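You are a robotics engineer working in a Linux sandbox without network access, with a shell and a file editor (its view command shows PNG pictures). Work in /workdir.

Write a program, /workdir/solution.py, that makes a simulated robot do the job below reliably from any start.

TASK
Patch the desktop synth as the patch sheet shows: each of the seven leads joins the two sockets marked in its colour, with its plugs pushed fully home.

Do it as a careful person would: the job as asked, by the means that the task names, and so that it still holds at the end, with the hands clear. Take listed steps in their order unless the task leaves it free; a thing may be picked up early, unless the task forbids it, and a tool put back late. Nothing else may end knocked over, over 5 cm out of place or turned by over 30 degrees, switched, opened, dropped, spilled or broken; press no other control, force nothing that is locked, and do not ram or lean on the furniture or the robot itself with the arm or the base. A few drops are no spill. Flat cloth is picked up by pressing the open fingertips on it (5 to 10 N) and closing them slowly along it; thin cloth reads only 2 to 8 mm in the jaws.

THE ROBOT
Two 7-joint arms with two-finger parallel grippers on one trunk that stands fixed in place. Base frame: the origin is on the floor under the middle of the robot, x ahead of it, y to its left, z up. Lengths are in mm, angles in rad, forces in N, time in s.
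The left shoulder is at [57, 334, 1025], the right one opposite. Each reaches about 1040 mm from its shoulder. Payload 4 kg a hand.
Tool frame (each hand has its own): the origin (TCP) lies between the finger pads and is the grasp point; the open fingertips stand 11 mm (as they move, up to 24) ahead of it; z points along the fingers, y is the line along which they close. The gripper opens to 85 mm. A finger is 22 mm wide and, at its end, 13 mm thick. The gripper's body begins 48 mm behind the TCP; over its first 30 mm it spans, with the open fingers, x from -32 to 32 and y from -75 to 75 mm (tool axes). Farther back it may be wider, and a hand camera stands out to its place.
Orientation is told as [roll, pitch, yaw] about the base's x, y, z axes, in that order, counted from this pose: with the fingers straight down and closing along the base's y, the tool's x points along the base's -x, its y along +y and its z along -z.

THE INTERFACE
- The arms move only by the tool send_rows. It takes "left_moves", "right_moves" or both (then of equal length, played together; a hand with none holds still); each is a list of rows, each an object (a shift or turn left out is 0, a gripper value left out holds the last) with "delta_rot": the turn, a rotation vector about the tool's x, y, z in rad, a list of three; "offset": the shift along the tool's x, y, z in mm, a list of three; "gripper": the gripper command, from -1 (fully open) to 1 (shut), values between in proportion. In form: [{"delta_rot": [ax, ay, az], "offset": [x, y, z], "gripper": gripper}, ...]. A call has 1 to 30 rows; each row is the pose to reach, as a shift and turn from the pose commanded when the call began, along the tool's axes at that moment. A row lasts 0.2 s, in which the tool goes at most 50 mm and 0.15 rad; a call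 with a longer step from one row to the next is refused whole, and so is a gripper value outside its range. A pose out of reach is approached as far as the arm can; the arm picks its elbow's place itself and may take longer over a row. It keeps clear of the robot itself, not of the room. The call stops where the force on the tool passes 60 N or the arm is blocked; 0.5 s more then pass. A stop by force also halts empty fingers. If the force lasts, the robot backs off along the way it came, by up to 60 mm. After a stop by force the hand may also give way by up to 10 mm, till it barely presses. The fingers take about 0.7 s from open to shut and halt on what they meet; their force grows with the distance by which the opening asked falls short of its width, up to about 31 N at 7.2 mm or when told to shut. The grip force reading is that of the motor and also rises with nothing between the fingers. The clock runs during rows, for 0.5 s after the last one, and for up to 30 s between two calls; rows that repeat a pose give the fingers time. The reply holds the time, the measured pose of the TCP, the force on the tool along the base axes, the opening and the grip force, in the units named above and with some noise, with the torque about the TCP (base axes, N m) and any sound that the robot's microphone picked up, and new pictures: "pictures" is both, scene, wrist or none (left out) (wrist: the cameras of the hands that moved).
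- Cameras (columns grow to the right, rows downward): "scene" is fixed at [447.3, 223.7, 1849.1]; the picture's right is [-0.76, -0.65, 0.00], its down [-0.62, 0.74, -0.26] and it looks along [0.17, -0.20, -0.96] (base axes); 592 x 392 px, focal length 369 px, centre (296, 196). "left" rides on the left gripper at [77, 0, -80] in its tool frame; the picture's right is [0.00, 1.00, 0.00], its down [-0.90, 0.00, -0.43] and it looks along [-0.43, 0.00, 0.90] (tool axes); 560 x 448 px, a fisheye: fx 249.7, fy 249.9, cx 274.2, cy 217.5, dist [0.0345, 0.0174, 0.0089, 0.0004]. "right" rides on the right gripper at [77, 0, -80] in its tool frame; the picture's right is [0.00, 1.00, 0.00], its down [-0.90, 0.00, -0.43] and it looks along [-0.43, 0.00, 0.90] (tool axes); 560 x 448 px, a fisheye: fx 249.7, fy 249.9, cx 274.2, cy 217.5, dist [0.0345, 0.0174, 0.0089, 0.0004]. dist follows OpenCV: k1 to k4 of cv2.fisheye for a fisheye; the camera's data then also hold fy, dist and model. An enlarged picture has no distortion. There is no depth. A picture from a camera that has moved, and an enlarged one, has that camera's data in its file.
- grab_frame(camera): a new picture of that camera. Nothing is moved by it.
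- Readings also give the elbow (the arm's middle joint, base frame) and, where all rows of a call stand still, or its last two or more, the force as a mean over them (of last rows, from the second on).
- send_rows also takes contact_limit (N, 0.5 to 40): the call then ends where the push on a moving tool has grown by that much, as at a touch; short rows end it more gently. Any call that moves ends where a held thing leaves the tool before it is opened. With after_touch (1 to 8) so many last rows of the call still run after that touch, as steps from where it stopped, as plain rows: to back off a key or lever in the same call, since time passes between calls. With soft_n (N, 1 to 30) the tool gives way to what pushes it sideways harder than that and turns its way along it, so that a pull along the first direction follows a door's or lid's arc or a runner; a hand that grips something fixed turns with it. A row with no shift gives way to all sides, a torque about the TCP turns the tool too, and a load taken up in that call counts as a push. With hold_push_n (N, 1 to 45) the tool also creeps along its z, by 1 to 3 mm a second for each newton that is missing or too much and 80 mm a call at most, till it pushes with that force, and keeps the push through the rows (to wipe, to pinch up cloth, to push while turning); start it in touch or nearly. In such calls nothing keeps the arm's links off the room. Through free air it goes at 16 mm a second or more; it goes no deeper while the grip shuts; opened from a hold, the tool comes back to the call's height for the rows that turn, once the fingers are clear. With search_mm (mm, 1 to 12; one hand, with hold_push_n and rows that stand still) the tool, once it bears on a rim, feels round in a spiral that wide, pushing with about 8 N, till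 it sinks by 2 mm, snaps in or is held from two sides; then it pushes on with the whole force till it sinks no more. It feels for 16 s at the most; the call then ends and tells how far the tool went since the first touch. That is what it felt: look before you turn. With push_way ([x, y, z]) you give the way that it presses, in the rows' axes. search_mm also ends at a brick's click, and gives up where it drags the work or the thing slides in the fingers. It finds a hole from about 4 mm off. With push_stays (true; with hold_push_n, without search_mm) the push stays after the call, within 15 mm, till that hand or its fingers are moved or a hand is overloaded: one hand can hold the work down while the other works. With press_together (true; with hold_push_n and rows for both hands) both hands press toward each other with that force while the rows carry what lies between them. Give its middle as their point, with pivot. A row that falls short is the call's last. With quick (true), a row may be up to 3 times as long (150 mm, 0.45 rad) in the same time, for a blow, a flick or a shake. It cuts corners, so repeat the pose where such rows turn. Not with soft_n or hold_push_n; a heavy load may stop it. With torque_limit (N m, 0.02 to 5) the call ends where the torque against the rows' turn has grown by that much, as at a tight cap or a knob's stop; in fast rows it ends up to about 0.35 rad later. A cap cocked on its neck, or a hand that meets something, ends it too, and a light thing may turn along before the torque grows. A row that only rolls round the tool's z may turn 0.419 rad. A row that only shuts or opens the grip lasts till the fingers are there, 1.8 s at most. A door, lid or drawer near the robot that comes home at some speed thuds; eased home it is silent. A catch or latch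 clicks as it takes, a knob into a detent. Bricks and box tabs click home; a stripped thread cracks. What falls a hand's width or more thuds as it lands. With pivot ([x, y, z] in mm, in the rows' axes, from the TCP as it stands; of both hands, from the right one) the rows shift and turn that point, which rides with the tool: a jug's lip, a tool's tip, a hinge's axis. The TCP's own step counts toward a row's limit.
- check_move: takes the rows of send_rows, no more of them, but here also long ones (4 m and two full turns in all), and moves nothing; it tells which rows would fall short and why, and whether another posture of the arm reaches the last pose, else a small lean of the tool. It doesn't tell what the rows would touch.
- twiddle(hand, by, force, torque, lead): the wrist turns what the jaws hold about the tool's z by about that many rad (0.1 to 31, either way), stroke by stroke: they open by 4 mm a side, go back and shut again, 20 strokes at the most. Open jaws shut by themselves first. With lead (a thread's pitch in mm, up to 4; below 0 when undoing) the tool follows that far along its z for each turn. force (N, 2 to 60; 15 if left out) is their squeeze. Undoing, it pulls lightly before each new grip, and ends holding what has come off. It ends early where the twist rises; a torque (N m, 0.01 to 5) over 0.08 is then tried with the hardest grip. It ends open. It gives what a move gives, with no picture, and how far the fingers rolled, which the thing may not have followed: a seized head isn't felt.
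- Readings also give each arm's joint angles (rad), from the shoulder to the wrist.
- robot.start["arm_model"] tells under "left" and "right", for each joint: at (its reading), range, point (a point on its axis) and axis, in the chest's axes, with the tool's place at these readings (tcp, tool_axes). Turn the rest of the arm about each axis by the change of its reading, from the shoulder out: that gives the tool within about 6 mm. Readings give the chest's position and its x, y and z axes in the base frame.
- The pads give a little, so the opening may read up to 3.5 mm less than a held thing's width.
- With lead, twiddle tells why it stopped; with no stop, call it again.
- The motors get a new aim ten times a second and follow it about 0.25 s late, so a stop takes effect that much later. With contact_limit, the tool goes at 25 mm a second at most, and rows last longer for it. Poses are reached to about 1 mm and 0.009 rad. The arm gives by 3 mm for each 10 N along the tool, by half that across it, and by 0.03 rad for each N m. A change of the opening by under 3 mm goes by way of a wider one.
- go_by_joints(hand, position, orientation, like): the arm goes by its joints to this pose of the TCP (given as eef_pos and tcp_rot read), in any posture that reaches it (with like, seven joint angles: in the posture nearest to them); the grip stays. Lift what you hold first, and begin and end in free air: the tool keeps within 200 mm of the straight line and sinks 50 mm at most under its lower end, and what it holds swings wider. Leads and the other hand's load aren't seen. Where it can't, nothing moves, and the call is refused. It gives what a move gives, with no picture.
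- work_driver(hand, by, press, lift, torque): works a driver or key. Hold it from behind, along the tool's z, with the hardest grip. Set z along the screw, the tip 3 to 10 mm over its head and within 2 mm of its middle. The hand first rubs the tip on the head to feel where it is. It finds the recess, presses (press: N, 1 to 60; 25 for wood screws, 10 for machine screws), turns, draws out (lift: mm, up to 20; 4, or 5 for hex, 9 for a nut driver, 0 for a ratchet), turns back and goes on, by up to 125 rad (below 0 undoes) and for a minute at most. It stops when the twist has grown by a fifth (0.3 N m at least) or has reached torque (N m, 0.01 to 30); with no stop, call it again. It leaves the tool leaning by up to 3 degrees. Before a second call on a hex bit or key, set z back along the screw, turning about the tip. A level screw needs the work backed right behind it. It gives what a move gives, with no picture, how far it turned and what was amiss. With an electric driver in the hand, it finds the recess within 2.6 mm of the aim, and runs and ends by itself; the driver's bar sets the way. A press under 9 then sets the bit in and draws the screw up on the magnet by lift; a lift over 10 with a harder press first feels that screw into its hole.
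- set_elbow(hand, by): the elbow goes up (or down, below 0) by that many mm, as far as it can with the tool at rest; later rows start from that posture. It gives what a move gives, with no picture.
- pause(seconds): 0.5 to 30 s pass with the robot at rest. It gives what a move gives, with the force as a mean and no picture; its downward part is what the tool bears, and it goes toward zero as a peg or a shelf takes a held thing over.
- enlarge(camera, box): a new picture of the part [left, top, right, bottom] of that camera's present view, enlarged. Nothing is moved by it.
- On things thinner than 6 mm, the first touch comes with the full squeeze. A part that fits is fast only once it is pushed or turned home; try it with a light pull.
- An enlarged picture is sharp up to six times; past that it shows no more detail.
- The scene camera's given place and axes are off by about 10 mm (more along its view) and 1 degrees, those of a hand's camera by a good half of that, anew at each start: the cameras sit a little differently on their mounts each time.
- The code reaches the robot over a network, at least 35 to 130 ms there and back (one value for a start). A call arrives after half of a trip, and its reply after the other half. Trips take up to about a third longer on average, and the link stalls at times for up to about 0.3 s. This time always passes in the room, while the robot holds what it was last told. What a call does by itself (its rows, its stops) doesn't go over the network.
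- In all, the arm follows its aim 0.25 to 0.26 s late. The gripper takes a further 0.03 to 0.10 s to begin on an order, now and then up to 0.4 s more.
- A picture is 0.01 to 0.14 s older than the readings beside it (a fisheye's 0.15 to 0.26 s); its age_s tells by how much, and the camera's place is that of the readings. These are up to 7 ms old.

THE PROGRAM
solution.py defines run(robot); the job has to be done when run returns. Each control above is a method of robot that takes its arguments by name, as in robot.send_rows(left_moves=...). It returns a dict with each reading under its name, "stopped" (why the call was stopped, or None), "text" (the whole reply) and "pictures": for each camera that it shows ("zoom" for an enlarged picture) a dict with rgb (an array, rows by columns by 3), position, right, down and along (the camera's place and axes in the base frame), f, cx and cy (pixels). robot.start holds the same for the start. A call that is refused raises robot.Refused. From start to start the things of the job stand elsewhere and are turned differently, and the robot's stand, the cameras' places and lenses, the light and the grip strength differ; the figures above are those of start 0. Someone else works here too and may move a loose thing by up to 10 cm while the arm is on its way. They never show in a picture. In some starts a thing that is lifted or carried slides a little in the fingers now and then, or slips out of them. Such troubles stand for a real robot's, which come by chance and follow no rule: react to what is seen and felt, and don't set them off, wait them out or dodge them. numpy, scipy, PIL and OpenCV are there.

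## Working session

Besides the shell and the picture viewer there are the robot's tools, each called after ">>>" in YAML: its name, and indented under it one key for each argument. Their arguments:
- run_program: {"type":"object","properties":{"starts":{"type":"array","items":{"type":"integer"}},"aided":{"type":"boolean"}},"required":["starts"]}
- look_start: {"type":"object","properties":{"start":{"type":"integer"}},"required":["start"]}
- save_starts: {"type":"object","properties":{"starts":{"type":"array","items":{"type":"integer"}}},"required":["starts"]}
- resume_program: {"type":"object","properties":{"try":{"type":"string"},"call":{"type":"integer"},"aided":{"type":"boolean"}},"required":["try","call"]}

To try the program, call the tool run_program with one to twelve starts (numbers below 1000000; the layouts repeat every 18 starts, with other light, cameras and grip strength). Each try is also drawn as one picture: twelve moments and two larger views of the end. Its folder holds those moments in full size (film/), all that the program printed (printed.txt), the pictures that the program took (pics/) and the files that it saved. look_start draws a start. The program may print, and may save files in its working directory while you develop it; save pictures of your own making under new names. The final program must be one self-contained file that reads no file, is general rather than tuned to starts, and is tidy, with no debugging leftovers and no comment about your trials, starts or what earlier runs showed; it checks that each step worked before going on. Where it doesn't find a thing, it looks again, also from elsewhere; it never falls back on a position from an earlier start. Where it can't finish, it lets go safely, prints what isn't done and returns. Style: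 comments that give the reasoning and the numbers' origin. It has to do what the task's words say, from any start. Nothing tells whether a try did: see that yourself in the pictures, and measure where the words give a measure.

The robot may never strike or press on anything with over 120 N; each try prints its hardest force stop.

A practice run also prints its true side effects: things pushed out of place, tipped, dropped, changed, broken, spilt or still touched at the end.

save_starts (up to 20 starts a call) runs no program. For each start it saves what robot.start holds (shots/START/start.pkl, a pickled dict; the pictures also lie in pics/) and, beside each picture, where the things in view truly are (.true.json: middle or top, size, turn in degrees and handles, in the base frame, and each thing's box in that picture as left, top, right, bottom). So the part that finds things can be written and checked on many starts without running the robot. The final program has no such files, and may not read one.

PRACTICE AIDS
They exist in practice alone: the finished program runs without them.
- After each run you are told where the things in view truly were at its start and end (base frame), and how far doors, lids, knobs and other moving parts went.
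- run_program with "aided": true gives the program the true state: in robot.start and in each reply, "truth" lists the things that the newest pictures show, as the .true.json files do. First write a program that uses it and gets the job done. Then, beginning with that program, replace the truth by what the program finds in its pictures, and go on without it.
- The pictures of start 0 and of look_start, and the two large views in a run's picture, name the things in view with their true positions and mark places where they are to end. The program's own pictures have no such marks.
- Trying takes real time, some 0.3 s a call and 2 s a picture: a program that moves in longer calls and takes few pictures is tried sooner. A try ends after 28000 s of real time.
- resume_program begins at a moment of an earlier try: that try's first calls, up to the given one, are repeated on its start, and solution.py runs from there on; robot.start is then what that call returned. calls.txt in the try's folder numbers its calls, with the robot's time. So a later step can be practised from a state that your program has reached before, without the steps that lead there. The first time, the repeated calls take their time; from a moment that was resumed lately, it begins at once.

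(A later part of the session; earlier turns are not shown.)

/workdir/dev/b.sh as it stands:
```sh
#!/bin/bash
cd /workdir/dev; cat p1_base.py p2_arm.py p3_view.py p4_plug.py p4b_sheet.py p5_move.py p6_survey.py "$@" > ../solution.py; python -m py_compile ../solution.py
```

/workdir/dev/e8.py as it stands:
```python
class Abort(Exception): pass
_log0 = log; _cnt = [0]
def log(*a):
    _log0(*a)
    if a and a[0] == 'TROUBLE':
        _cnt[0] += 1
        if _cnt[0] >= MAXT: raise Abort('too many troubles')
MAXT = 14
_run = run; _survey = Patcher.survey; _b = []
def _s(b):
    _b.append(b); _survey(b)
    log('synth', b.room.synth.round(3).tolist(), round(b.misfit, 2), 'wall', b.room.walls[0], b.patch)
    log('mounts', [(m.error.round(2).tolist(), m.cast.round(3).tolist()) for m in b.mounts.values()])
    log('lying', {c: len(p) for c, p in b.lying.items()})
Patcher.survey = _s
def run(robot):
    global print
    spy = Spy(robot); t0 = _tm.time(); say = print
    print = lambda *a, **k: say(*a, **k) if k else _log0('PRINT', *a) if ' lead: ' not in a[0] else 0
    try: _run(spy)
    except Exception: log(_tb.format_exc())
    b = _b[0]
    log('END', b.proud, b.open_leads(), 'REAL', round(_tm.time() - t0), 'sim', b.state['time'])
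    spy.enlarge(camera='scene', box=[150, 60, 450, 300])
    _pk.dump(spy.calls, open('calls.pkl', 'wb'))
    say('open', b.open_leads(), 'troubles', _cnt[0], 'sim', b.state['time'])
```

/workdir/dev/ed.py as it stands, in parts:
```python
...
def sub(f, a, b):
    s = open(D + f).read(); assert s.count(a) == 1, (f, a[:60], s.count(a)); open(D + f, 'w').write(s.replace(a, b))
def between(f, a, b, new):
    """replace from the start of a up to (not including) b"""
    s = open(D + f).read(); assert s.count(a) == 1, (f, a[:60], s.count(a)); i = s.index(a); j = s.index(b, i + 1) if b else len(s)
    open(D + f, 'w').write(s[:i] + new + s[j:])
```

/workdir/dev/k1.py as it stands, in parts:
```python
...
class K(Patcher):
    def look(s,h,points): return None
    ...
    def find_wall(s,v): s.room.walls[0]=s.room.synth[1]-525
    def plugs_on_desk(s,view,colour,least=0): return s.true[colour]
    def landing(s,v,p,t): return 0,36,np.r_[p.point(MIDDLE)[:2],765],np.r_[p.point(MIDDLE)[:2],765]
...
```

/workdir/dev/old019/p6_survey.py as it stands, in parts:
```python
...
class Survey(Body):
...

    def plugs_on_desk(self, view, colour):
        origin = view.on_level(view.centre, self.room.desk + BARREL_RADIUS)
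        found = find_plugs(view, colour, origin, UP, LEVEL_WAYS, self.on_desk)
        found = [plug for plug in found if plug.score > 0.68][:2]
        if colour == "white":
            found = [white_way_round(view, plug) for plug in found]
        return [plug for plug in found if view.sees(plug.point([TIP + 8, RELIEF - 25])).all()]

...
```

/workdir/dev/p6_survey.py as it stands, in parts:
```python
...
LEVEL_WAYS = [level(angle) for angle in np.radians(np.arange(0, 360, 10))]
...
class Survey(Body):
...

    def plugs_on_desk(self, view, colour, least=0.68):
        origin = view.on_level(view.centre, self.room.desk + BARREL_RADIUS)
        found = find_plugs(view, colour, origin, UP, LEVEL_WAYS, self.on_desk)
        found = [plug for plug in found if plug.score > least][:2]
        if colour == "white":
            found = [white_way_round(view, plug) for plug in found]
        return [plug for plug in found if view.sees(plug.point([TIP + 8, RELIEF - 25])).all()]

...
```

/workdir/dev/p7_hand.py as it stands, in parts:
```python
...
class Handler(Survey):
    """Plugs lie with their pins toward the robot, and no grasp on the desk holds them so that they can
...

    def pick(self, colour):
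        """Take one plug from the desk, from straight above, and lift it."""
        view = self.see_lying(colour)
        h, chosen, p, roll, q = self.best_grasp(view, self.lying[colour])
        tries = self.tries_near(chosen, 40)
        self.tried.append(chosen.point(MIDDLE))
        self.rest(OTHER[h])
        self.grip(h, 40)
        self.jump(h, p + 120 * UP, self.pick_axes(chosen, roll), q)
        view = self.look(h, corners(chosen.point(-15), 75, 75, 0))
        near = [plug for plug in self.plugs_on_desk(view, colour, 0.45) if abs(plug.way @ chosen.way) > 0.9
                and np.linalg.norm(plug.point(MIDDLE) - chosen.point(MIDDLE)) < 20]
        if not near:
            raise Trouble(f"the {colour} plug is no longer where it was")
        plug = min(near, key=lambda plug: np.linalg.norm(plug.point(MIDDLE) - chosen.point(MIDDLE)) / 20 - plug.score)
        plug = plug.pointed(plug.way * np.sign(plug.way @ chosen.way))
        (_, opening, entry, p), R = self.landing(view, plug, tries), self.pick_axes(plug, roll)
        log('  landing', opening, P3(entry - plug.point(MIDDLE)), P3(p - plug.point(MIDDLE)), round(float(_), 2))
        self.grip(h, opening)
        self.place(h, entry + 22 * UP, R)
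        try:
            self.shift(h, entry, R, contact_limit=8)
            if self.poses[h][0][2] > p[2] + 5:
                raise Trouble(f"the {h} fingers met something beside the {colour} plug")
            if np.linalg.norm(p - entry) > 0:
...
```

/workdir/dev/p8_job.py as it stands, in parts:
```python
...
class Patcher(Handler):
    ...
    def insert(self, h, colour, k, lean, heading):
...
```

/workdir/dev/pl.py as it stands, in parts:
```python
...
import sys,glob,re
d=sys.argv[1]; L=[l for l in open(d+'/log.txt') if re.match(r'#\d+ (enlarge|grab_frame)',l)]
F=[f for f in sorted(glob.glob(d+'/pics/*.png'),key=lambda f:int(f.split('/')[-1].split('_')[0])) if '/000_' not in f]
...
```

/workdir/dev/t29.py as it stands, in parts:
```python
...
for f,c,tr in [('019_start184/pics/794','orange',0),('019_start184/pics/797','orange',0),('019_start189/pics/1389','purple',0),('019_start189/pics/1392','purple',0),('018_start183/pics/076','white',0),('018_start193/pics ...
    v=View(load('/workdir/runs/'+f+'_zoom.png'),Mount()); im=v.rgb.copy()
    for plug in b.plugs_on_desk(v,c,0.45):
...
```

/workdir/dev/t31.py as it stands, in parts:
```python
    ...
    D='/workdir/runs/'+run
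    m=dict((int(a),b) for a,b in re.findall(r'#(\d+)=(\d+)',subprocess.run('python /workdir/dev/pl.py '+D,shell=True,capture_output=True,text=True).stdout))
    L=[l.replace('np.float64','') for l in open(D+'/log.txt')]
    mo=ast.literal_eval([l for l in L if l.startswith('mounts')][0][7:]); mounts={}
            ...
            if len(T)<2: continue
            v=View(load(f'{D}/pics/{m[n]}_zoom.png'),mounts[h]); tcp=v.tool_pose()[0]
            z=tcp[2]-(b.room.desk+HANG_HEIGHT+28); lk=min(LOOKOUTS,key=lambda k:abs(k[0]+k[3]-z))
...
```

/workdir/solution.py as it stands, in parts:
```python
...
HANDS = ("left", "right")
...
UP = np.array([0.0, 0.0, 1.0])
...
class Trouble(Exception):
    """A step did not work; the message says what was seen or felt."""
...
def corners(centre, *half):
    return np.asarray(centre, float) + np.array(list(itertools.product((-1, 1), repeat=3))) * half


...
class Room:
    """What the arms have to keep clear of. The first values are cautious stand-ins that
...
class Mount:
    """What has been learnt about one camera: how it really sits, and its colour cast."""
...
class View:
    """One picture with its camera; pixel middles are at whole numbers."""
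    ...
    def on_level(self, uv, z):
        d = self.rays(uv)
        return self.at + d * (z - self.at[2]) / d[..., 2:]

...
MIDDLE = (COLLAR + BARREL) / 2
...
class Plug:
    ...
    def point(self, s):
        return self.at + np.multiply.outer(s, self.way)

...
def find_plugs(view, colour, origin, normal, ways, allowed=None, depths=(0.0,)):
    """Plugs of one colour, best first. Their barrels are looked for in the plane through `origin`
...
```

View /workdir/v/a.png

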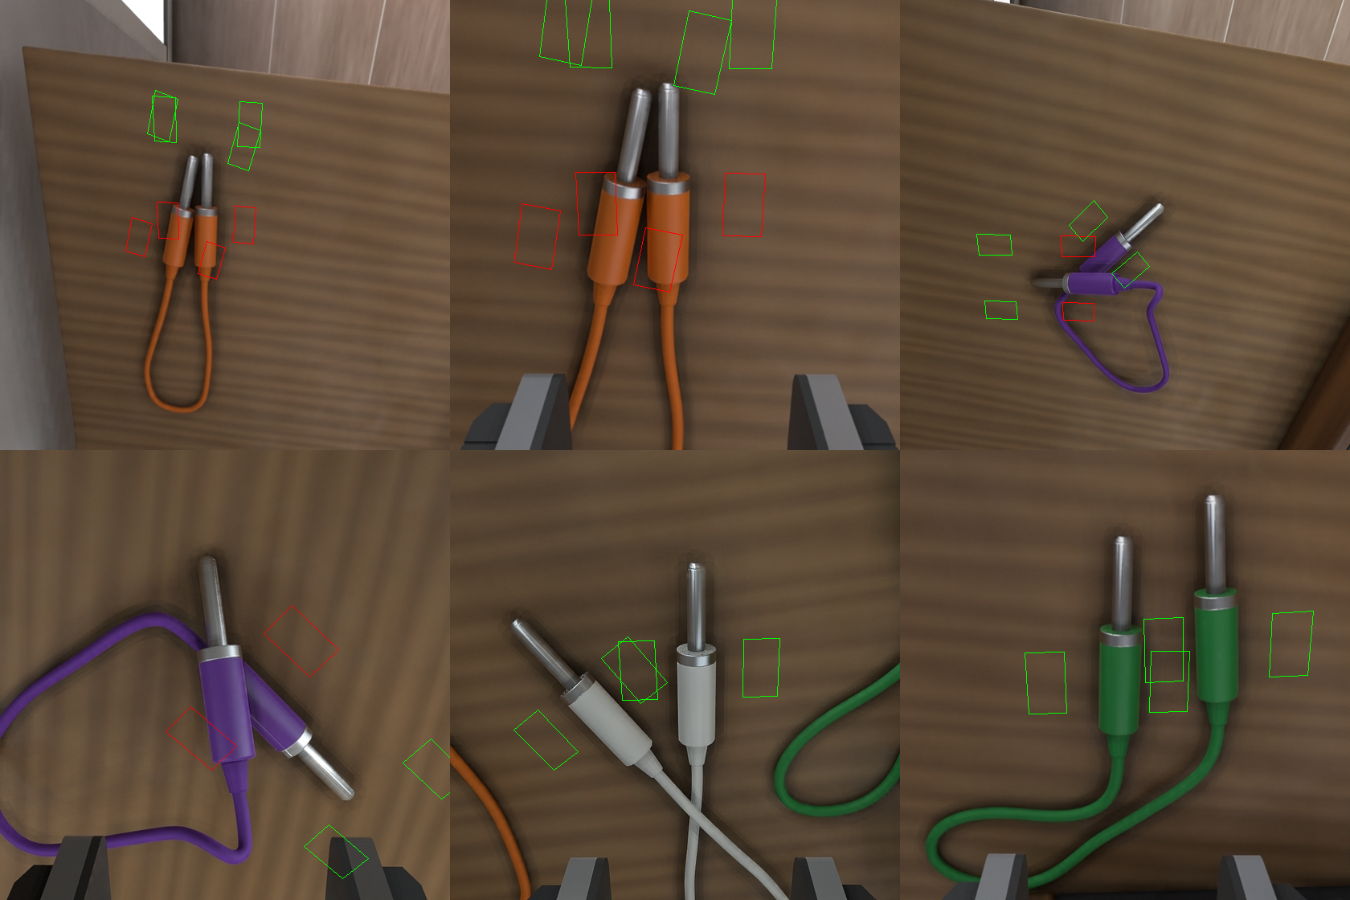

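```bash
cd /workdir; python - <<'E'
import sys; sys.path.insert(0,'/workdir/dev')
from ed import *
f='p7_hand.py'
between(f,"        view = self.look(h, corners(chosen.point(-15)","        (_, opening, entry, p), R =",'''        view = self.look(h, corners(chosen.point(-15), 75, 75, 0))
        plug = self.see_again(view, colour, chosen)
''')
sub(f,'''    def pick(self, colour):''','''    def see_again(self, view, colour, chosen):
        """The chosen plug in a close-up. Only its direction is searched, so it is found even across another."""
        middle, ways = chosen.point(MIDDLE), [way for way in LEVEL_WAYS if way @ chosen.way > 0.93]
        for plug in find_plugs(view, colour, middle, UP, ways, lambda places: np.linalg.norm(places - middle, axis=1) < 15):
            if plug.score > 0.5 and np.linalg.norm(plug.point(MIDDLE) - middle) < 13:
                return plug
        raise Trouble(f"the {colour} plug is no longer where it was")

    def pick(self, colour):''')
sub('p6_survey.py','def plugs_on_desk(self, view, colour, least=0.68):','def plugs_on_desk(self, view, colour):')
sub('p6_survey.py','plug.score > least][:2]','plug.score > 0.68][:2]')
sub('k1.py',"def plugs_on_desk(s,view,colour,least=0):","def see_again(s,v,c,chosen): return chosen\n    def plugs_on_desk(s,view,colour):")
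E
dev/b.sh p7_hand.py p8_job.py p9_run.py dbg.py e8.py; cat > dev/t33.py <<'E'
"""replay far look + close-up of picks"""
import sys,json,os,re,ast,subprocess,time; sys.path.insert(0,'/workdir'); os.chdir('/tmp')
import solution as S
from solution import *
from PIL import Image
S.log=lambda *a:0
def load(f):
    d=json.load(open(f[:-4]+'.json')); d['rgb']=np.array(Image.open(f).convert('RGB')); return d
for run in sys.argv[1:]:
    D='/workdir/runs/'+run
    m=dict((int(a),b) for a,b in re.findall(r'#(\d+)=(\d+)',subprocess.run('python /workdir/dev/pl.py '+D,shell=True,capture_output=True,text=True).stdout))
    L=[l.replace('np.float64','') for l in open(D+'/log.txt')]
    mo=ast.literal_eval([l for l in L if l.startswith('mounts')][0][7:]); mounts={}
    for h,(e,c) in zip(HANDS,mo): mounts[h]=Mount(); mounts[h].error=np.array(e); mounts[h].cast=np.array(c)
    b=Handler.__new__(Handler); b.room=Room(); b.room.walls[0]=-900; b.room.synth=np.array(ast.literal_eval(re.search(r'\[.*?\]',[l for l in L if l.startswith('synth')][0]).group(0))); b.room.desk=b.room.synth[2]-55
    def view(l):
        n=int(re.match(r'#(\d+)',l).group(1)); return View(load(f'{D}/pics/{m[n]}_zoom.png'),mounts['left' if "'left'" in l else 'right'])
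    out=[]
    for i,l in enumerate(L):
        if l.startswith('LEAD'): col=l.split()[1]
        if l.startswith('   grasp') and 'enlarge' in L[i-1]:
            far=view(L[i-1]); close=view([x for x in L[i:i+30] if 'enlarge' in x][0])
            plugs=b.plugs_on_desk(far,col); c=close.on_level(np.array(close.rgb.shape[1::-1])/2,b.room.desk+7)
            ch=min(plugs,key=lambda p:np.linalg.norm(p.point(-25)-c))
            try: p=b.see_again(close,col,ch); out.append('%s %.1fmm %.0fdeg %.2f'%(col[0],np.linalg.norm(p.point(MIDDLE)-ch.point(MIDDLE)),np.degrees(np.arccos(min(1,p.way@ch.way))),p.score))
            except Trouble: out.append(col[0]+' NONE')
    print(run,' | '.join(out))
E
python dev/t33.py 019_start189 019_start184 019_start183 & python dev/t33.py 019_start195 019_start197 019_start192 016_start128 > /tmp/o2.txt; wait; cat /tmp/o2.txt
```

```text
019_start189 y 4.2mm 1deg 1.00 | w 2.5mm 1deg 1.00 | g 2.6mm 0deg 1.00 | b 1.1mm 1deg 1.00 | p 1.4mm 2deg 1.00 | r 1.3mm 2deg 1.00 | o 1.6mm 1deg 1.00 | p 6.0mm 1deg 0.66 | p 11.1mm 4deg 0.64 | p 6.9mm 1deg 0.66 | p 10.0mm 5deg 0.63 | p 6.5mm 3deg 0.64 | p 7.8mm 10deg 0.78 | p 8.7mm 13deg 0.78 | p 9.1mm 11deg 0.78 | p 6.3mm 4deg 0.64
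019_start184 y 2.2mm 1deg 1.00 | w 0.4mm 1deg 1.00 | g 0.6mm 2deg 1.00 | g 4.0mm 4deg 0.85 | g 1.0mm 0deg 1.00 | b 0.6mm 1deg 1.00 | p 0.4mm 2deg 1.00 | r 2.4mm 0deg 1.00 | r 2.0mm 2deg 1.00 | r 4.3mm 2deg 1.00 | o 0.2mm 1deg 0.93 | o 1.1mm 0deg 0.96 | o 1.8mm 2deg 0.99 | o 1.9mm 0deg 0.95 | o 0.1mm 1deg 0.96 | o 0.3mm 1deg 0.99 | o 1.8mm 1deg 0.96 | o 0.7mm 3deg 0.98
019_start183 y 1.4mm 1deg 1.00 | g 2.4mm 1deg 1.00 | w 5.5mm 0deg 1.00 | p 0.9mm 1deg 1.00 | r 0.2mm 0deg 1.00 | o 0.9mm 0deg 1.00 | b 2.0mm 2deg 1.00
019_start195 y 1.7mm 0deg 1.00 | w 2.5mm 2deg 1.00 | g 0.2mm 0deg 1.00 | g 0.5mm 1deg 1.00 | o 2.0mm 2deg 1.00 | b 2.4mm 2deg 1.00 | p 1.8mm 1deg 1.00 | r 2.2mm 0deg 1.00
019_start197 y 1.4mm 1deg 1.00 | g 0.8mm 0deg 1.00 | b 1.8mm 0deg 1.00 | p 0.7mm 0deg 1.00 | w 1.4mm 1deg 1.00 | r 0.3mm 1deg 1.00 | o 0.8mm 1deg 1.00
019_start192 y 2.4mm 0deg 1.00 | w 0.9mm 0deg 0.99 | g 1.5mm 0deg 1.00 | b 1.2mm 1deg 1.00 | p 1.5mm 1deg 1.00 | r 2.5mm 0deg 1.00 | o 1.2mm 0deg 0.99Traceback (most recent call last):
  File "/workdir/dev/t33.py", line 22, in <module>
    far=view(L[i-1]); close=view([x for x in L[i:i+30] if 'enlarge' in x][0])
  File "/workdir/dev/t33.py", line 17, in view
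    n=int(re.match(r'#(\d+)',l).group(1)); return View(load(f'{D}/pics/{m[n]}_zoom.png'),mounts['left' if "'left'" in l else 'right'])
                                                                        ~^^^
KeyError: 41
```

```bash
cd /workdir; du -sh runs; df -h /workdir | tail -1
grep -c "e12\|FAULTS" solution.py
```

```text
1.1G	runs
/dev/vda        252G  2.5G   79G   4% /
0
```

>>> run_program:
  starts: [184,198,199,200,203,205,206,207,208,209,211,219]

```text
start 184: the program ran to its end; ended at 1224 s after 636 calls; force stops 0; side effects: none; picture: runs/020_start184/film.png
truly, at the start (base frame, mm): red synth lead middle [812.0, 195.0, 743.0]; red synth plug middle [712.0, 195.0, 747.0], turned -122.0 degrees; red synth plug middle [722.0, 238.0, 747.0], turned 91.0 degrees; yellow synth lead middle [590.0, -66.0, 743.0]; yellow synth plug middle [548.0, 25.0, 747.0], turned 177.0 degrees; yellow synth plug middle [591.0, 34.0, 747.0], turned 71.0 degrees; white synth lead middle [723.0, -412.0, 743.0]; white synth plug middle [625.0, -435.0, 747.0], turned -112.0 degrees; white synth plug middle [625.0, -391.0, 747.0], turned 128.0 degrees; green synth lead middle [690.0, -326.0, 743.0]; green synth plug middle [593.0, -350.0, 747.0], turned -111.0 degrees; green synth plug middle [592.0, -306.0, 747.0], turned 129.0 degrees; blue synth lead middle [801.0, 375.0, 743.0]; blue synth plug middle [719.0, 319.0, 747.0], turned -89.0 degrees; blue synth plug middle [702.0, 360.0, 747.0], turned 129.0 degrees; orange synth lead middle [693.0, -525.0, 743.0]
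truly, at the end (base frame, mm): red synth lead middle [724.0, -5.0, 864.0]; red synth plug middle [671.0, 4.0, 803.0], turned 62.0 degrees; red synth plug middle [718.0, 43.0, 803.0], turned -130.0 degrees; yellow synth lead middle [721.0, -30.0, 825.0]; yellow synth plug middle [717.0, 3.0, 803.0], turned -133.0 degrees; yellow synth plug middle [670.0, -76.0, 803.0], turned 129.0 degrees; white synth lead middle [721.0, -91.0, 854.0]; white synth plug middle [669.0, -116.0, 803.0], turned 120.0 degrees; white synth plug middle [716.0, -37.0, 803.0], turned -54.0 degrees; green synth lead middle [723.0, -29.0, 850.0]; green synth plug middle [716.0, -77.0, 803.0], turned 106.0 degrees; green synth plug middle [671.0, -36.0, 803.0], turned -50.0 degrees; blue synth lead middle [699.0, -193.0, 825.0]; blue synth plug middle [667.0, -196.0, 803.0], turned 56.0 degrees; blue synth plug middle [714.0, -157.0, 803.0], turned -110.0 degrees; orange synth lead middle [727.0, -231.0, 863.0]
open [] troubles 0 sim 1224.3

start 198: the program ran to its end; ended at 1294 s after 639 calls; force stops 0; side effects: none; picture: runs/020_start198/film.png
truly, at the start (base frame, mm): red synth lead middle [798.0, 206.0, 747.0]; red synth plug middle [699.0, 175.0, 748.0], turned -64.0 degrees; red synth plug middle [703.0, 236.0, 747.0], turned -93.0 degrees; yellow synth lead middle [587.0, -139.0, 743.0]; yellow synth plug middle [551.0, -46.0, 747.0], turned 174.0 degrees; yellow synth plug middle [594.0, -39.0, 747.0], turned 68.0 degrees; white synth lead middle [831.0, -365.0, 743.0]; white synth plug middle [733.0, -385.0, 747.0], turned -96.0 degrees; white synth plug middle [734.0, -341.0, 747.0], turned 93.0 degrees; green synth lead middle [692.0, -317.0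, 743.0]; green synth plug middle [596.0, -353.0, 747.0], turned -95.0 degrees; green synth plug middle [595.0, -309.0, 747.0], turned 125.0 degrees; blue synth lead middle [733.0, 456.0, 743.0]; blue synth plug middle [657.0, 391.0, 747.0], turned -83.0 degrees; blue synth plug middle [636.0, 430.0, 747.0], turned 135.0 degrees; orange synth lead middle [664.0, -422.0, 743.0]
truly, at the end (base frame, mm): red synth lead middle [735.0, 35.0, 867.0]; red synth plug middle [688.0, 41.0, 803.0], turned -135.0 degrees; red synth plug middle [732.0, 83.0, 803.0], turned 106.0 degrees; yellow synth lead middle [752.0, -6.0, 861.0]; yellow synth plug middle [734.0, 43.0, 803.0], turned -129.0 degrees; yellow synth plug middle [691.0, -39.0, 803.0], turned 127.0 degrees; white synth lead middle [743.0, -52.0, 858.0]; white synth plug middle [692.0, -79.0, 803.0], turned 124.0 degrees; white synth plug middle [735.0, 3.0, 803.0], turned -48.0 degrees; green synth lead middle [742.0, 6.0, 875.0]; green synth plug middle [737.0, -38.0, 803.0], turned 118.0 degrees; green synth plug middle [689.0, 1.0, 803.0], turned -33.0 degrees; blue synth lead middle [746.0, -164.0, 873.0]; blue synth plug middle [695.0, -159.0, 803.0], turned 51.0 degrees; blue synth plug middle [740.0, -117.0, 803.0], turned -120.0 degrees; orange synth lead middle [698.0, -176.0, 843.0]
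open [] troubles 1 sim 1294.2

start 199: the program ran to its end; ended at 1404 s after 725 calls; force stops 0; side effects: none; picture: runs/020_start199/film.png
truly, at the start (base frame, mm): red synth lead middle [734.0, 156.0, 743.0]; red synth plug middle [635.0, 144.0, 747.0], turned -115.0 degrees; red synth plug middle [639.0, 187.0, 747.0], turned 98.0 degrees; yellow synth lead middle [612.0, -104.0, 743.0]; yellow synth plug middle [566.0, -15.0, 747.0], turned -180.0 degrees; yellow synth plug middle [608.0, -4.0, 747.0], turned 74.0 degrees; white synth lead middle [673.0, -447.0, 743.0]; white synth plug middle [583.0, -491.0, 747.0], turned -99.0 degrees; white synth plug middle [573.0, -449.0, 747.0], turned 141.0 degrees; green synth lead middle [685.0, -361.0, 743.0]; green synth plug middle [586.0, -379.0, 747.0], turned -114.0 degrees; green synth plug middle [588.0, -335.0, 747.0], turned 126.0 degrees; blue synth lead middle [679.0, 289.0, 743.0]; blue synth plug middle [593.0, 239.0, 747.0], turned -93.0 degrees; blue synth plug middle [580.0, 281.0, 747.0], turned 125.0 degrees; orange synth lead middle [728.0, -629.0, 743.0]
truly, at the end (base frame, mm): red synth lead middle [732.0, -66.0, 852.0]; red synth plug middle [685.0, -49.0, 803.0], turned 51.0 degrees; red synth plug middle [732.0, -10.0, 803.0], turned -114.0 degrees; yellow synth lead middle [733.0, -81.0, 830.0]; yellow synth plug middle [731.0, -50.0, 803.0], turned -127.0 degrees; yellow synth plug middle [682.0, -129.0, 803.0], turned 116.0 degrees; white synth lead middle [740.0, -142.0, 844.0]; white synth plug middle [681.0, -168.0, 803.0], turned 117.0 degrees; white synth plug middle [729.0, -90.0, 803.0], turned -53.0 degrees; green synth lead middle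 [737.0, -83.0, 865.0]; green synth plug middle [728.0, -130.0, 803.0], turned 132.0 degrees; green synth plug middle [684.0, -89.0, 803.0], turned -53.0 degrees; blue synth lead middle [736.0, -252.0, 845.0]; blue synth plug middle [677.0, -249.0, 803.0], turned 50.0 degrees; blue synth plug middle [725.0, -210.0, 803.0], turned -125.0 degrees; orange synth lead middle [683.0, -233.0, 830.0]
open [] troubles 0 sim 1403.6

start 200: the program ran to its end; ended at 1350 s after 684 calls; force stops 0; side effects: none; picture: runs/020_start200/film.png
truly, at the start (base frame, mm): red synth lead middle [805.0, 359.0, 743.0]; red synth plug middle [725.0, 300.0, 747.0], turned -86.0 degrees; red synth plug middle [707.0, 340.0, 747.0], turned 127.0 degrees; yellow synth lead middle [572.0, -7.0, 743.0]; yellow synth plug middle [547.0, 90.0, 747.0], turned 166.0 degrees; yellow synth plug middle [591.0, 91.0, 747.0], turned 60.0 degrees; white synth lead middle [734.0, -327.0, 743.0]; white synth plug middle [634.0, -336.0, 747.0], turned -120.0 degrees; white synth plug middle [641.0, -292.0, 747.0], turned 120.0 degrees; green synth lead middle [706.0, -236.0, 743.0]; green synth plug middle [608.0, -255.0, 747.0], turned -114.0 degrees; green synth plug middle [609.0, -211.0, 747.0], turned 126.0 degrees; blue synth lead middle [748.0, 477.0, 743.0]; blue synth plug middle [652.0, 449.0, 747.0], turned -107.0 degrees; blue synth plug middle [649.0, 493.0, 747.0], turned 112.0 degrees; orange synth lead middle [713.0, -442.0, 743.0]
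truly, at the end (base frame, mm): red synth lead middle [723.0, 92.0, 865.0]; red synth plug middle [668.0, 96.0, 803.0], turned 55.0 degrees; red synth plug middle [712.0, 138.0, 803.0], turned -112.0 degrees; yellow synth lead middle [705.0, 39.0, 823.0]; yellow synth plug middle [714.0, 98.0, 803.0], turned -129.0 degrees; yellow synth plug middle [672.0, 16.0, 803.0], turned 132.0 degrees; white synth lead middle [728.0, 7.0, 844.0]; white synth plug middle [674.0, -24.0, 803.0], turned 123.0 degrees; white synth plug middle [716.0, 58.0, 803.0], turned -55.0 degrees; green synth lead middle [716.0, 72.0, 845.0]; green synth plug middle [718.0, 18.0, 803.0], turned 124.0 degrees; green synth plug middle [670.0, 56.0, 803.0], turned -56.0 degrees; blue synth lead middle [729.0, -107.0, 876.0]; blue synth plug middle [678.0, -104.0, 803.0], turned 56.0 degrees; blue synth plug middle [722.0, -62.0, 803.0], turned -113.0 degrees; orange synth lead middle [676.0, -110.0, 838.0]
open [] troubles 0 sim 1350.1

start 203: the program ran to its end; ended at 1247 s after 638 calls; force stops 0; side effects: none; picture: runs/020_start203/film.png
truly, at the start (base frame, mm): red synth lead middle [740.0, 290.0, 743.0]; red synth plug middle [641.0, 302.0, 747.0], turned -129.0 degrees; red synth plug middle [656.0, 343.0, 747.0], turned 84.0 degrees; yellow synth lead middle [580.0, 9.0, 743.0]; yellow synth plug middle [558.0, 107.0, 747.0], turned 165.0 degrees; yellow synth plug middle [602.0, 107.0, 747.0], turned 59.0 degrees; white synth lead middle [718.0, -329.0, 743.0]; white synth plug middle [620.0, -347.0, 747.0], turned -114.0 degrees; white synth plug middle [621.0, -303.0, 747.0], turned 126.0 degrees; green synth lead middle [734.0, -241.0, 743.0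]; green synth plug middle [635.0, -256.0, 747.0], turned -116.0 degrees; green synth plug middle [638.0, -212.0, 747.0], turned 124.0 degrees; blue synth lead middle [711.0, 478.0, 743.0]; blue synth plug middle [633.0, 416.0, 747.0], turned -84.0 degrees; blue synth plug middle [614.0, 455.0, 747.0], turned 134.0 degrees; orange synth lead middle [695.0, -451.0, 743.0]
truly, at the end (base frame, mm): red synth lead middle [738.0, 100.0, 866.0]; red synth plug middle [683.0, 107.0, 803.0], turned 55.0 degrees; red synth plug middle [731.0, 145.0, 803.0], turned -114.0 degrees; yellow synth lead middle [725.0, 54.0, 829.0]; yellow synth plug middle [729.0, 105.0, 803.0], turned -123.0 degrees; yellow synth plug middle [678.0, 27.0, 803.0], turned 128.0 degrees; white synth lead middle [727.0, 10.0, 856.0]; white synth plug middle [676.0, -13.0, 803.0], turned 126.0 degrees; white synth plug middle [726.0, 65.0, 803.0], turned -51.0 degrees; green synth lead middle [723.0, 79.0, 860.0]; green synth plug middle [724.0, 25.0, 803.0], turned 127.0 degrees; green synth plug middle [681.0, 67.0, 803.0], turned -57.0 degrees; blue synth lead middle [723.0, -88.0, 818.0]; blue synth plug middle [671.0, -92.0, 803.0], turned 56.0 degrees; blue synth plug middle [719.0, -55.0, 803.0], turned -113.0 degrees; orange synth lead middle [685.0, -115.0, 900.0]
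open [] troubles 0 sim 1247.2

start 205: the program ran to its end; ended at 1259 s after 626 calls; force stops 0; side effects: none; picture: runs/020_start205/film.png
truly, at the start (base frame, mm): red synth lead middle [777.0, 416.0, 743.0]; red synth plug middle [702.0, 351.0, 747.0], turned 163.0 degrees; red synth plug middle [680.0, 389.0, 747.0], turned -92.0 degrees; yellow synth lead middle [554.0, -51.0, 743.0]; yellow synth plug middle [544.0, 49.0, 747.0], turned 158.0 degrees; yellow synth plug middle [587.0, 44.0, 747.0], turned 52.0 degrees; white synth lead middle [712.0, -268.0, 743.0]; white synth plug middle [613.0, -284.0, 747.0], turned -115.0 degrees; white synth plug middle [616.0, -240.0, 747.0], turned 125.0 degrees; green synth lead middle [712.0, -186.0, 743.0]; green synth plug middle [613.0, -203.0, 747.0], turned -115.0 degrees; green synth plug middle [616.0, -159.0, 747.0], turned 125.0 degrees; blue synth lead middle [703.0, 456.0, 743.0]; blue synth plug middle [604.0, 471.0, 747.0], turned -144.0 degrees; blue synth plug middle [620.0, 512.0, 747.0], turned 90.0 degrees; orange synth lead middle [789.0, -347.0, 743.0]
truly, at the end (base frame, mm): red synth lead middle [733.0, 144.0, 852.0]; red synth plug middle [680.0, 156.0, 803.0], turned 57.0 degrees; red synth plug middle [728.0, 193.0, 803.0], turned -124.0 degrees; yellow synth lead middle [730.0, 103.0, 846.0]; yellow synth plug middle [726.0, 153.0, 803.0], turned -138.0 degrees; yellow synth plug middle [674.0, 76.0, 803.0], turned 135.0 degrees; white synth lead middle [729.0, 59.0, 848.0]; white synth plug middle [672.0, 37.0, 803.0], turned 120.0 degrees; white synth plug middle [723.0, 113.0, 803.0], turned -57.0 degrees; green synth lead middle [729.0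, 121.0, 871.0]; green synth plug middle [720.0, 74.0, 803.0], turned 123.0 degrees; green synth plug middle [677.0, 116.0, 803.0], turned -56.0 degrees; blue synth lead middle [717.0, -53.0, 874.0]; blue synth plug middle [667.0, -43.0, 803.0], turned 47.0 degrees; blue synth plug middle [715.0, -6.0, 803.0], turned -125.0 degrees; orange synth lead middle [661.0, -42.0, 831.0]
open [] troubles 0 sim 1258.6

start 206: the program ran to its end; ended at 1422 s after 723 calls; force stops 0; side effects: none; picture: runs/020_start206/film.png
truly, at the start (base frame, mm): red synth lead middle [748.0, 287.0, 743.0]; red synth plug middle [652.0, 260.0, 747.0], turned -107.0 degrees; red synth plug middle [650.0, 304.0, 747.0], turned 106.0 degrees; yellow synth lead middle [559.0, -24.0, 743.0]; yellow synth plug middle [556.0, 76.0, 747.0], turned 154.0 degrees; yellow synth plug middle [599.0, 68.0, 747.0], turned 48.0 degrees; white synth lead middle [689.0, -353.0, 745.0]; white synth plug middle [598.0, -395.0, 747.0], turned 103.0 degrees; white synth plug middle [589.0, -358.0, 747.0], turned 97.0 degrees; green synth lead middle [665.0, -322.0, 743.0]; green synth plug middle [566.0, -303.0, 747.0], turned -121.0 degrees; green synth plug middle [584.0, -263.0, 747.0], turned 85.0 degrees; blue synth lead middle [777.0, 442.0, 743.0]; blue synth plug middle [689.0, 395.0, 747.0], turned -95.0 degrees; blue synth plug middle [677.0, 438.0, 747.0], turned 123.0 degrees; orange synth lead middle [771.0, -476.0, 743.0]
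truly, at the end (base frame, mm): red synth lead middle [722.0, 50.0, 851.0]; red synth plug middle [668.0, 59.0, 803.0], turned 58.0 degrees; red synth plug middle [714.0, 99.0, 803.0], turned -121.0 degrees; yellow synth lead middle [719.0, -4.0, 839.0]; yellow synth plug middle [715.0, 59.0, 803.0], turned -123.0 degrees; yellow synth plug middle [669.0, -21.0, 803.0], turned -162.0 degrees; white synth lead middle [723.0, -35.0, 850.0]; white synth plug middle [669.0, -61.0, 803.0], turned 135.0 degrees; white synth plug middle [714.0, 19.0, 803.0], turned -59.0 degrees; green synth lead middle [723.0, 26.0, 861.0]; green synth plug middle [715.0, -21.0, 803.0], turned 124.0 degrees; green synth plug middle [669.0, 19.0, 803.0], turned -52.0 degrees; blue synth lead middle [720.0, -145.0, 877.0]; blue synth plug middle [669.0, -141.0, 803.0], turned 49.0 degrees; blue synth plug middle [715.0, -101.0, 803.0], turned -107.0 degrees; orange synth lead middle [671.0, -159.0, 842.0]
open [] troubles 2 sim 1422.3

start 207: the program ran to its end; ended at 1247 s after 650 calls; force stops 0; side effects: none; picture: runs/020_start207/film.png
truly, at the start (base frame, mm): red synth lead middle [752.0, 202.0, 743.0]; red synth plug middle [653.0, 191.0, 747.0], turned -116.0 degrees; red synth plug middle [658.0, 235.0, 747.0], turned 97.0 degrees; yellow synth lead middle [582.0, -224.0, 743.0]; yellow synth plug middle [550.0, -129.0, 747.0], turned 171.0 degrees; yellow synth plug middle [594.0, -124.0, 747.0], turned 65.0 degrees; white synth lead middle [822.0, -461.0, 743.0]; white synth plug middle [723.0, -445.0, 747.0], turned -134.0 degrees; white synth plug middle [740.0, -404.0, 747.0], turned 106.0 degrees; green synth lead middle [681.0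, -328.0, 743.0]; green synth plug middle [600.0, -387.0, 747.0], turned -90.0 degrees; green synth plug middle [583.0, -347.0, 747.0], turned 154.0 degrees; blue synth lead middle [788.0, 318.0, 743.0]; blue synth plug middle [688.0, 319.0, 747.0], turned -124.0 degrees; blue synth plug middle [698.0, 361.0, 747.0], turned 95.0 degrees; orange synth lead middle [824.0, -540.0, 743.0]
truly, at the end (base frame, mm): red synth lead middle [740.0, -10.0, 863.0]; red synth plug middle [687.0, 1.0, 804.0], turned 53.0 degrees; red synth plug middle [735.0, 37.0, 803.0], turned -120.0 degrees; yellow synth lead middle [735.0, -33.0, 831.0]; yellow synth plug middle [733.0, -3.0, 803.0], turned -131.0 degrees; yellow synth plug middle [681.0, -79.0, 803.0], turned 133.0 degrees; white synth lead middle [732.0, -97.0, 852.0]; white synth plug middle [678.0, -119.0, 803.0], turned 118.0 degrees; white synth plug middle [730.0, -42.0, 803.0], turned -55.0 degrees; green synth lead middle [740.0, -39.0, 841.0]; green synth plug middle [727.0, -82.0, 803.0], turned 98.0 degrees; green synth plug middle [684.0, -39.0, 803.0], turned -44.0 degrees; blue synth lead middle [718.0, -202.0, 824.0]; blue synth plug middle [672.0, -199.0, 803.0], turned 57.0 degrees; blue synth plug middle [721.0, -162.0, 803.0], turned -118.0 degrees; orange synth lead middle [692.0, -221.0, 900.0]
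open [] troubles 2 sim 1246.9

start 208: the program ran to its end; ended at 1206 s after 622 calls; force stops 0; side effects: none; picture: runs/020_start208/film.png
truly, at the start (base frame, mm): red synth lead middle [835.0, 269.0, 743.0]; red synth plug middle [739.0, 240.0, 747.0], turned -95.0 degrees; red synth plug middle [736.0, 283.0, 747.0], turned 108.0 degrees; yellow synth lead middle [543.0, -78.0, 743.0]; yellow synth plug middle [562.0, 20.0, 747.0], turned 141.0 degrees; yellow synth plug middle [602.0, 3.0, 747.0], turned 35.0 degrees; white synth lead middle [731.0, -394.0, 743.0]; white synth plug middle [631.0, -399.0, 747.0], turned -122.0 degrees; white synth plug middle [639.0, -355.0, 747.0], turned 118.0 degrees; green synth lead middle [663.0, -255.0, 744.0]; green synth plug middle [574.0, -229.0, 747.0], turned -121.0 degrees; green synth plug middle [587.0, -187.0, 747.0], turned 80.0 degrees; blue synth lead middle [743.0, 360.0, 743.0]; blue synth plug middle [648.0, 390.0, 747.0], turned -140.0 degrees; blue synth plug middle [670.0, 428.0, 747.0], turned 78.0 degrees; orange synth lead middle [764.0, -477.0, 743.0]
truly, at the end (base frame, mm): red synth lead middle [748.0, 49.0, 863.0]; red synth plug middle [693.0, 57.0, 803.0], turned 51.0 degrees; red synth plug middle [741.0, 95.0, 803.0], turned -116.0 degrees; yellow synth lead middle [728.0, 0.0, 856.0]; yellow synth plug middle [740.0, 55.0, 803.0], turned -132.0 degrees; yellow synth plug middle [690.0, -23.0, 803.0], turned 129.0 degrees; white synth lead middle [746.0, -32.0, 865.0]; white synth plug middle [688.0, -63.0, 803.0], turned 121.0 degrees; white synth plug middle [738.0, 15.0, 803.0], turned -58.0 degrees; green synth lead middle [732.0, 15.0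, 847.0]; green synth plug middle [736.0, -25.0, 803.0], turned 110.0 degrees; green synth plug middle [692.0, 17.0, 803.0], turned -81.0 degrees; blue synth lead middle [737.0, -153.0, 853.0]; blue synth plug middle [684.0, -143.0, 803.0], turned 51.0 degrees; blue synth plug middle [732.0, -105.0, 803.0], turned -120.0 degrees; orange synth lead middle [684.0, -161.0, 840.0]
open [] troubles 0 sim 1205.9

start 209: the program ran to its end; ended at 1298 s after 659 calls; force stops 0; side effects: none; picture: runs/020_start209/film.png
truly, at the start (base frame, mm): red synth lead middle [688.0, 308.0, 743.0]; red synth plug middle [588.0, 303.0, 747.0], turned -120.0 degrees; red synth plug middle [596.0, 347.0, 747.0], turned 94.0 degrees; yellow synth lead middle [585.0, 22.0, 743.0]; yellow synth plug middle [555.0, 118.0, 747.0], turned 169.0 degrees; yellow synth plug middle [599.0, 122.0, 747.0], turned 63.0 degrees; white synth lead middle [751.0, -298.0, 743.0]; white synth plug middle [662.0, -344.0, 747.0], turned -97.0 degrees; white synth plug middle [651.0, -301.0, 747.0], turned 143.0 degrees; green synth lead middle [736.0, -230.0, 743.0]; green synth plug middle [640.0, -258.0, 747.0], turned -109.0 degrees; green synth plug middle [637.0, -214.0, 747.0], turned 132.0 degrees; blue synth lead middle [807.0, 446.0, 743.0]; blue synth plug middle [719.0, 399.0, 747.0], turned -95.0 degrees; blue synth plug middle [708.0, 441.0, 747.0], turned 123.0 degrees; orange synth lead middle [689.0, -391.0, 743.0]
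truly, at the end (base frame, mm): red synth lead middle [721.0, 91.0, 868.0]; red synth plug middle [668.0, 98.0, 803.0], turned 53.0 degrees; red synth plug middle [714.0, 138.0, 803.0], turned -114.0 degrees; yellow synth lead middle [727.0, 43.0, 843.0]; yellow synth plug middle [714.0, 97.0, 803.0], turned -126.0 degrees; yellow synth plug middle [666.0, 18.0, 803.0], turned 124.0 degrees; white synth lead middle [714.0, -3.0, 848.0]; white synth plug middle [713.0, 57.0, 803.0], turned -126.0 degrees; white synth plug middle [665.0, -21.0, 803.0], turned 130.0 degrees; green synth lead middle [710.0, 73.0, 857.0]; green synth plug middle [712.0, 18.0, 803.0], turned 128.0 degrees; green synth plug middle [667.0, 58.0, 803.0], turned -57.0 degrees; blue synth lead middle [704.0, -100.0, 823.0]; blue synth plug middle [663.0, -101.0, 803.0], turned 64.0 degrees; blue synth plug middle [710.0, -62.0, 803.0], turned -124.0 degrees; orange synth lead middle [683.0, -126.0, 900.0]
open [] troubles 0 sim 1297.6

start 211: the program ran to its end; ended at 1191 s after 650 calls; force stops 0; side effects: synth red lead a is still touched; picture: runs/020_start211/film.png
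truly, at the start (base frame, mm): red synth lead middle [676.0, 163.0, 743.0]; red synth plug middle [576.0, 157.0, 747.0], turned -119.0 degrees; red synth plug middle [583.0, 201.0, 747.0], turned 94.0 degrees; yellow synth lead middle [603.0, -248.0, 754.0]; yellow synth plug middle [576.0, -195.0, 747.0], turned 104.0 degrees; yellow synth plug middle [620.0, -192.0, 747.0], turned 54.0 degrees; white synth lead middle [817.0, -449.0, 743.0]; white synth plug middle [722.0, -480.0, 747.0], turned -119.0 degrees; white synth plug middle [717.0, -436.0, 747.0], turned 135.0 degrees; green synth lead middle [649.0, -318.0, 745.0]; green synth plug middle [576.0, -301.0, 747.0], turned -97.0 degrees; green synth plug middle [575.0, -257.0, 747.0], turned 92.0 degrees; blue synth lead middle [786.0, 298.0, 743.0]; blue synth plug middle [701.0, 245.0, 747.0], turned -91.0 degrees; blue synth plug middle [687.0, 286.0, 747.0], turned 127.0 degrees; orange synth lead middle [696.0, -499.0, 743.0]
truly, at the end (base frame, mm): red synth lead middle [744.0, -46.0, 921.0]; red synth plug middle [692.0, -49.0, 915.0], turned 52.0 degrees; red synth plug middle [734.0, -8.0, 803.0], turned -122.0 degrees; yellow synth lead middle [738.0, -110.0, 851.0]; yellow synth plug middle [698.0, -131.0, 803.0], turned 64.0 degrees; yellow synth plug middle [737.0, -48.0, 803.0], turned 53.0 degrees; white synth lead middle [750.0, -140.0, 867.0]; white synth plug middle [740.0, -87.0, 803.0], turned -42.0 degrees; white synth plug middle [701.0, -171.0, 803.0], turned 73.0 degrees; green synth lead middle [750.0, -488.0, 746.0]; green synth plug middle [738.0, -587.0, 747.0], turned 8.0 degrees; green synth plug middle [646.0, -488.0, 748.0], turned 103.0 degrees; blue synth lead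 middle [786.0, 298.0, 743.0]; blue synth plug middle [701.0, 245.0, 747.0], turned -91.0 degrees; blue synth plug middle [687.0, 286.0, 747.0], turned 127.0 degrees; orange synth lead middle [683.0, -500.0, 743.0]
open ['red', 'green', 'blue', 'orange'] troubles 14 sim 1190.7

start 219: the program ran to its end; ended at 1255 s after 644 calls; force stops 0; side effects: none; picture: runs/020_start219/film.png
truly, at the start (base frame, mm): red synth lead middle [725.0, 284.0, 743.0]; red synth plug middle [632.0, 248.0, 747.0], turned -101.0 degrees; red synth plug middle [625.0, 291.0, 747.0], turned 112.0 degrees; yellow synth lead middle [581.0, -10.0, 743.0]; yellow synth plug middle [548.0, 84.0, 747.0], turned 172.0 degrees; yellow synth plug middle [592.0, 89.0, 747.0], turned 66.0 degrees; white synth lead middle [716.0, -326.0, 747.0]; white synth plug middle [628.0, -363.0, 747.0], turned -67.0 degrees; white synth plug middle [623.0, -322.0, 749.0], turned -74.0 degrees; green synth lead middle [654.0, -250.0, 744.0]; green synth plug middle [571.0, -237.0, 747.0], turned -102.0 degrees; green synth plug middle [572.0, -193.0, 747.0], turned 95.0 degrees; blue synth lead middle [755.0, 350.0, 743.0]; blue synth plug middle [658.0, 373.0, 747.0], turned -136.0 degrees; blue synth plug middle [677.0, 412.0, 747.0], turned 82.0 degrees; orange synth lead middle [674.0, -441.0, 743.0]
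truly, at the end (base frame, mm): red synth lead middle [736.0, 40.0, 862.0]; red synth plug middle [681.0, 44.0, 803.0], turned 52.0 degrees; red synth plug middle [725.0, 86.0, 803.0], turned -110.0 degrees; yellow synth lead middle [740.0, 0.0, 842.0]; yellow synth plug middle [727.0, 46.0, 803.0], turned -129.0 degrees; yellow synth plug middle [685.0, -36.0, 803.0], turned 132.0 degrees; white synth lead middle [722.0, -39.0, 880.0]; white synth plug middle [687.0, -76.0, 803.0], turned -27.0 degrees; white synth plug middle [729.0, 6.0, 804.0], turned 37.0 degrees; green synth lead middle [727.0, -7.0, 828.0]; green synth plug middle [731.0, -34.0, 803.0], turned 108.0 degrees; green synth plug middle [683.0, 4.0, 803.0], turned -103.0 degrees; blue synth lead middle [742.0, -161.0, 873.0]; blue synth plug middle [690.0, -156.0, 803.0], turned 50.0 degrees; blue synth plug middle [735.0, -114.0, 803.0], turned -118.0 degrees; orange synth lead middle [694.0, -174.0, 844.0]
open [] troubles 0 sim 1254.6
```

```bash
cd /workdir; for d in runs/020_*; do echo == $d $(grep -c ^SNAG $d/log.txt) snags; grep -E "^(TROUBLE|INSPECT|SYNTH|PRINT|LOST|STRETCH|END)|heard: .*(pop|thud)|left the tool" $d/log.txt | cut -c1-150; done; grep LEAD runs/020_start211/log.txt
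```

```text
== runs/020_start184 5 snags
INSPECT doubts set() proud [] set() gone [] {'snap': 14, 'pop': 0}
PRINT All seven leads are patched.
END set() [] REAL 2840 sim 1224.3
== runs/020_start198 0 snags
TROUBLE red the left fingers met something beside the red plug t 584.7
INSPECT doubts set() proud [] set() gone [7] {'snap': 14, 'pop': 0}
PRINT All seven leads are patched.
END set() [] REAL 2976 sim 1294.2
== runs/020_start199 1 snags
INSPECT doubts set() proud [2, 3, 5, 9, 14] {10, 11, 12, 6} gone [] {'snap': 14, 'pop': 0}
INSPECT doubts set() proud [3] set() gone [] {'snap': 14, 'pop': 0}
PRINT All seven leads are patched.
END set() [] REAL 3254 sim 1403.6
== runs/020_start200 1 snags
INSPECT doubts set() proud [] {15} gone [] {'snap': 14, 'pop': 0}
INSPECT doubts set() proud [] set() gone [] {'snap': 14, 'pop': 0}
PRINT All seven leads are patched.
END set() [] REAL 3047 sim 1350.1
== runs/020_start203 0 snags
INSPECT doubts set() proud [3] set() gone [] {'snap': 14, 'pop': 0}
PRINT All seven leads are patched.
END set() [] REAL 2855 sim 1247.2
== runs/020_start205 1 snags
INSPECT doubts set() proud [] set() gone [] {'snap': 14, 'pop': 0}
PRINT All seven leads are patched.
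END set() [] REAL 3035 sim 1258.6
== runs/020_start206 0 snags
TROUBLE yellow the yellow plug has slid in the right jaws t 179.0
TROUBLE yellow the yellow plug did not go into its socket t 268.3
INSPECT doubts set() proud [] set() gone [] {'snap': 14, 'pop': 0}
PRINT All seven leads are patched.
END set() [] REAL 3330 sim 1422.3
== runs/020_start207 0 snags
TROUBLE green two pictures of the dangling green plug disagree t 459.9
SYNTH MOVED
SYNTH MOVED
TROUBLE red the synth has moved t 956.4
INSPECT doubts set() proud [] set() gone [] {'snap': 14, 'pop': 0}
PRINT All seven leads are patched.
END set() [] REAL 2904 sim 1246.9
== runs/020_start208 1 snags
INSPECT doubts set() proud [] set() gone [] {'snap': 14, 'pop': 0}
PRINT All seven leads are patched.
END set() [] REAL 2773 sim 1205.9
== runs/020_start209 4 snags
INSPECT doubts set() proud [] set() gone [] {'snap': 14, 'pop': 0}
PRINT All seven leads are patched.
END set() [] REAL 3121 sim 1297.6
== runs/020_start211 0 snags
TROUBLE yellow the left jaws closed to 0.0 mm, not on a barrel t 135.3
TROUBLE green the green plug hung too far askew to be held well t 324.8
TROUBLE green two pictures of the dangling green plug disagree t 343.7
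TROUBLE green the green plug hung too far askew to be held well t 371.6
TROUBLE green the green plug hung too far askew to be held well t 406.9
TROUBLE green the green plug hung too far askew to be held well t 436.3
TROUBLE green two pictures of the dangling green plug disagree t 458.5
TROUBLE green the green plug hung too far askew to be held well t 480.9
TROUBLE green two pictures of the dangling green plug disagree t 510.9
TROUBLE green the green plug hung too far askew to be held well t 534.0
TROUBLE white the dangling white plug does not keep still t 636.0
TROUBLE white no white plug was seen dangling t 707.9
TROUBLE white no plug of the lead can be grasped where it lies t 716.8
TROUBLE red the red plug did not go into its socket t 1190.7
END set() ['red', 'green', 'blue', 'orange'] REAL 2541 sim 1190.7
== runs/020_start219 0 snags
INSPECT doubts set() proud [2, 2] set() gone [] {'snap': 14, 'pop': 0}
PRINT All seven leads are patched.
END set() [] REAL 3015 sim 1254.6
LEAD yellow {'left': 1, 'right': 11} t 71.6
LEAD green {'left': 10, 'right': 3} t 274.3
LEAD white {'left': 2, 'right': 12} t 560.8
LEAD purple {'left': 13, 'right': 7} t 868.7
LEAD red {'left': 0, 'right': 9} t 1028.6
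```

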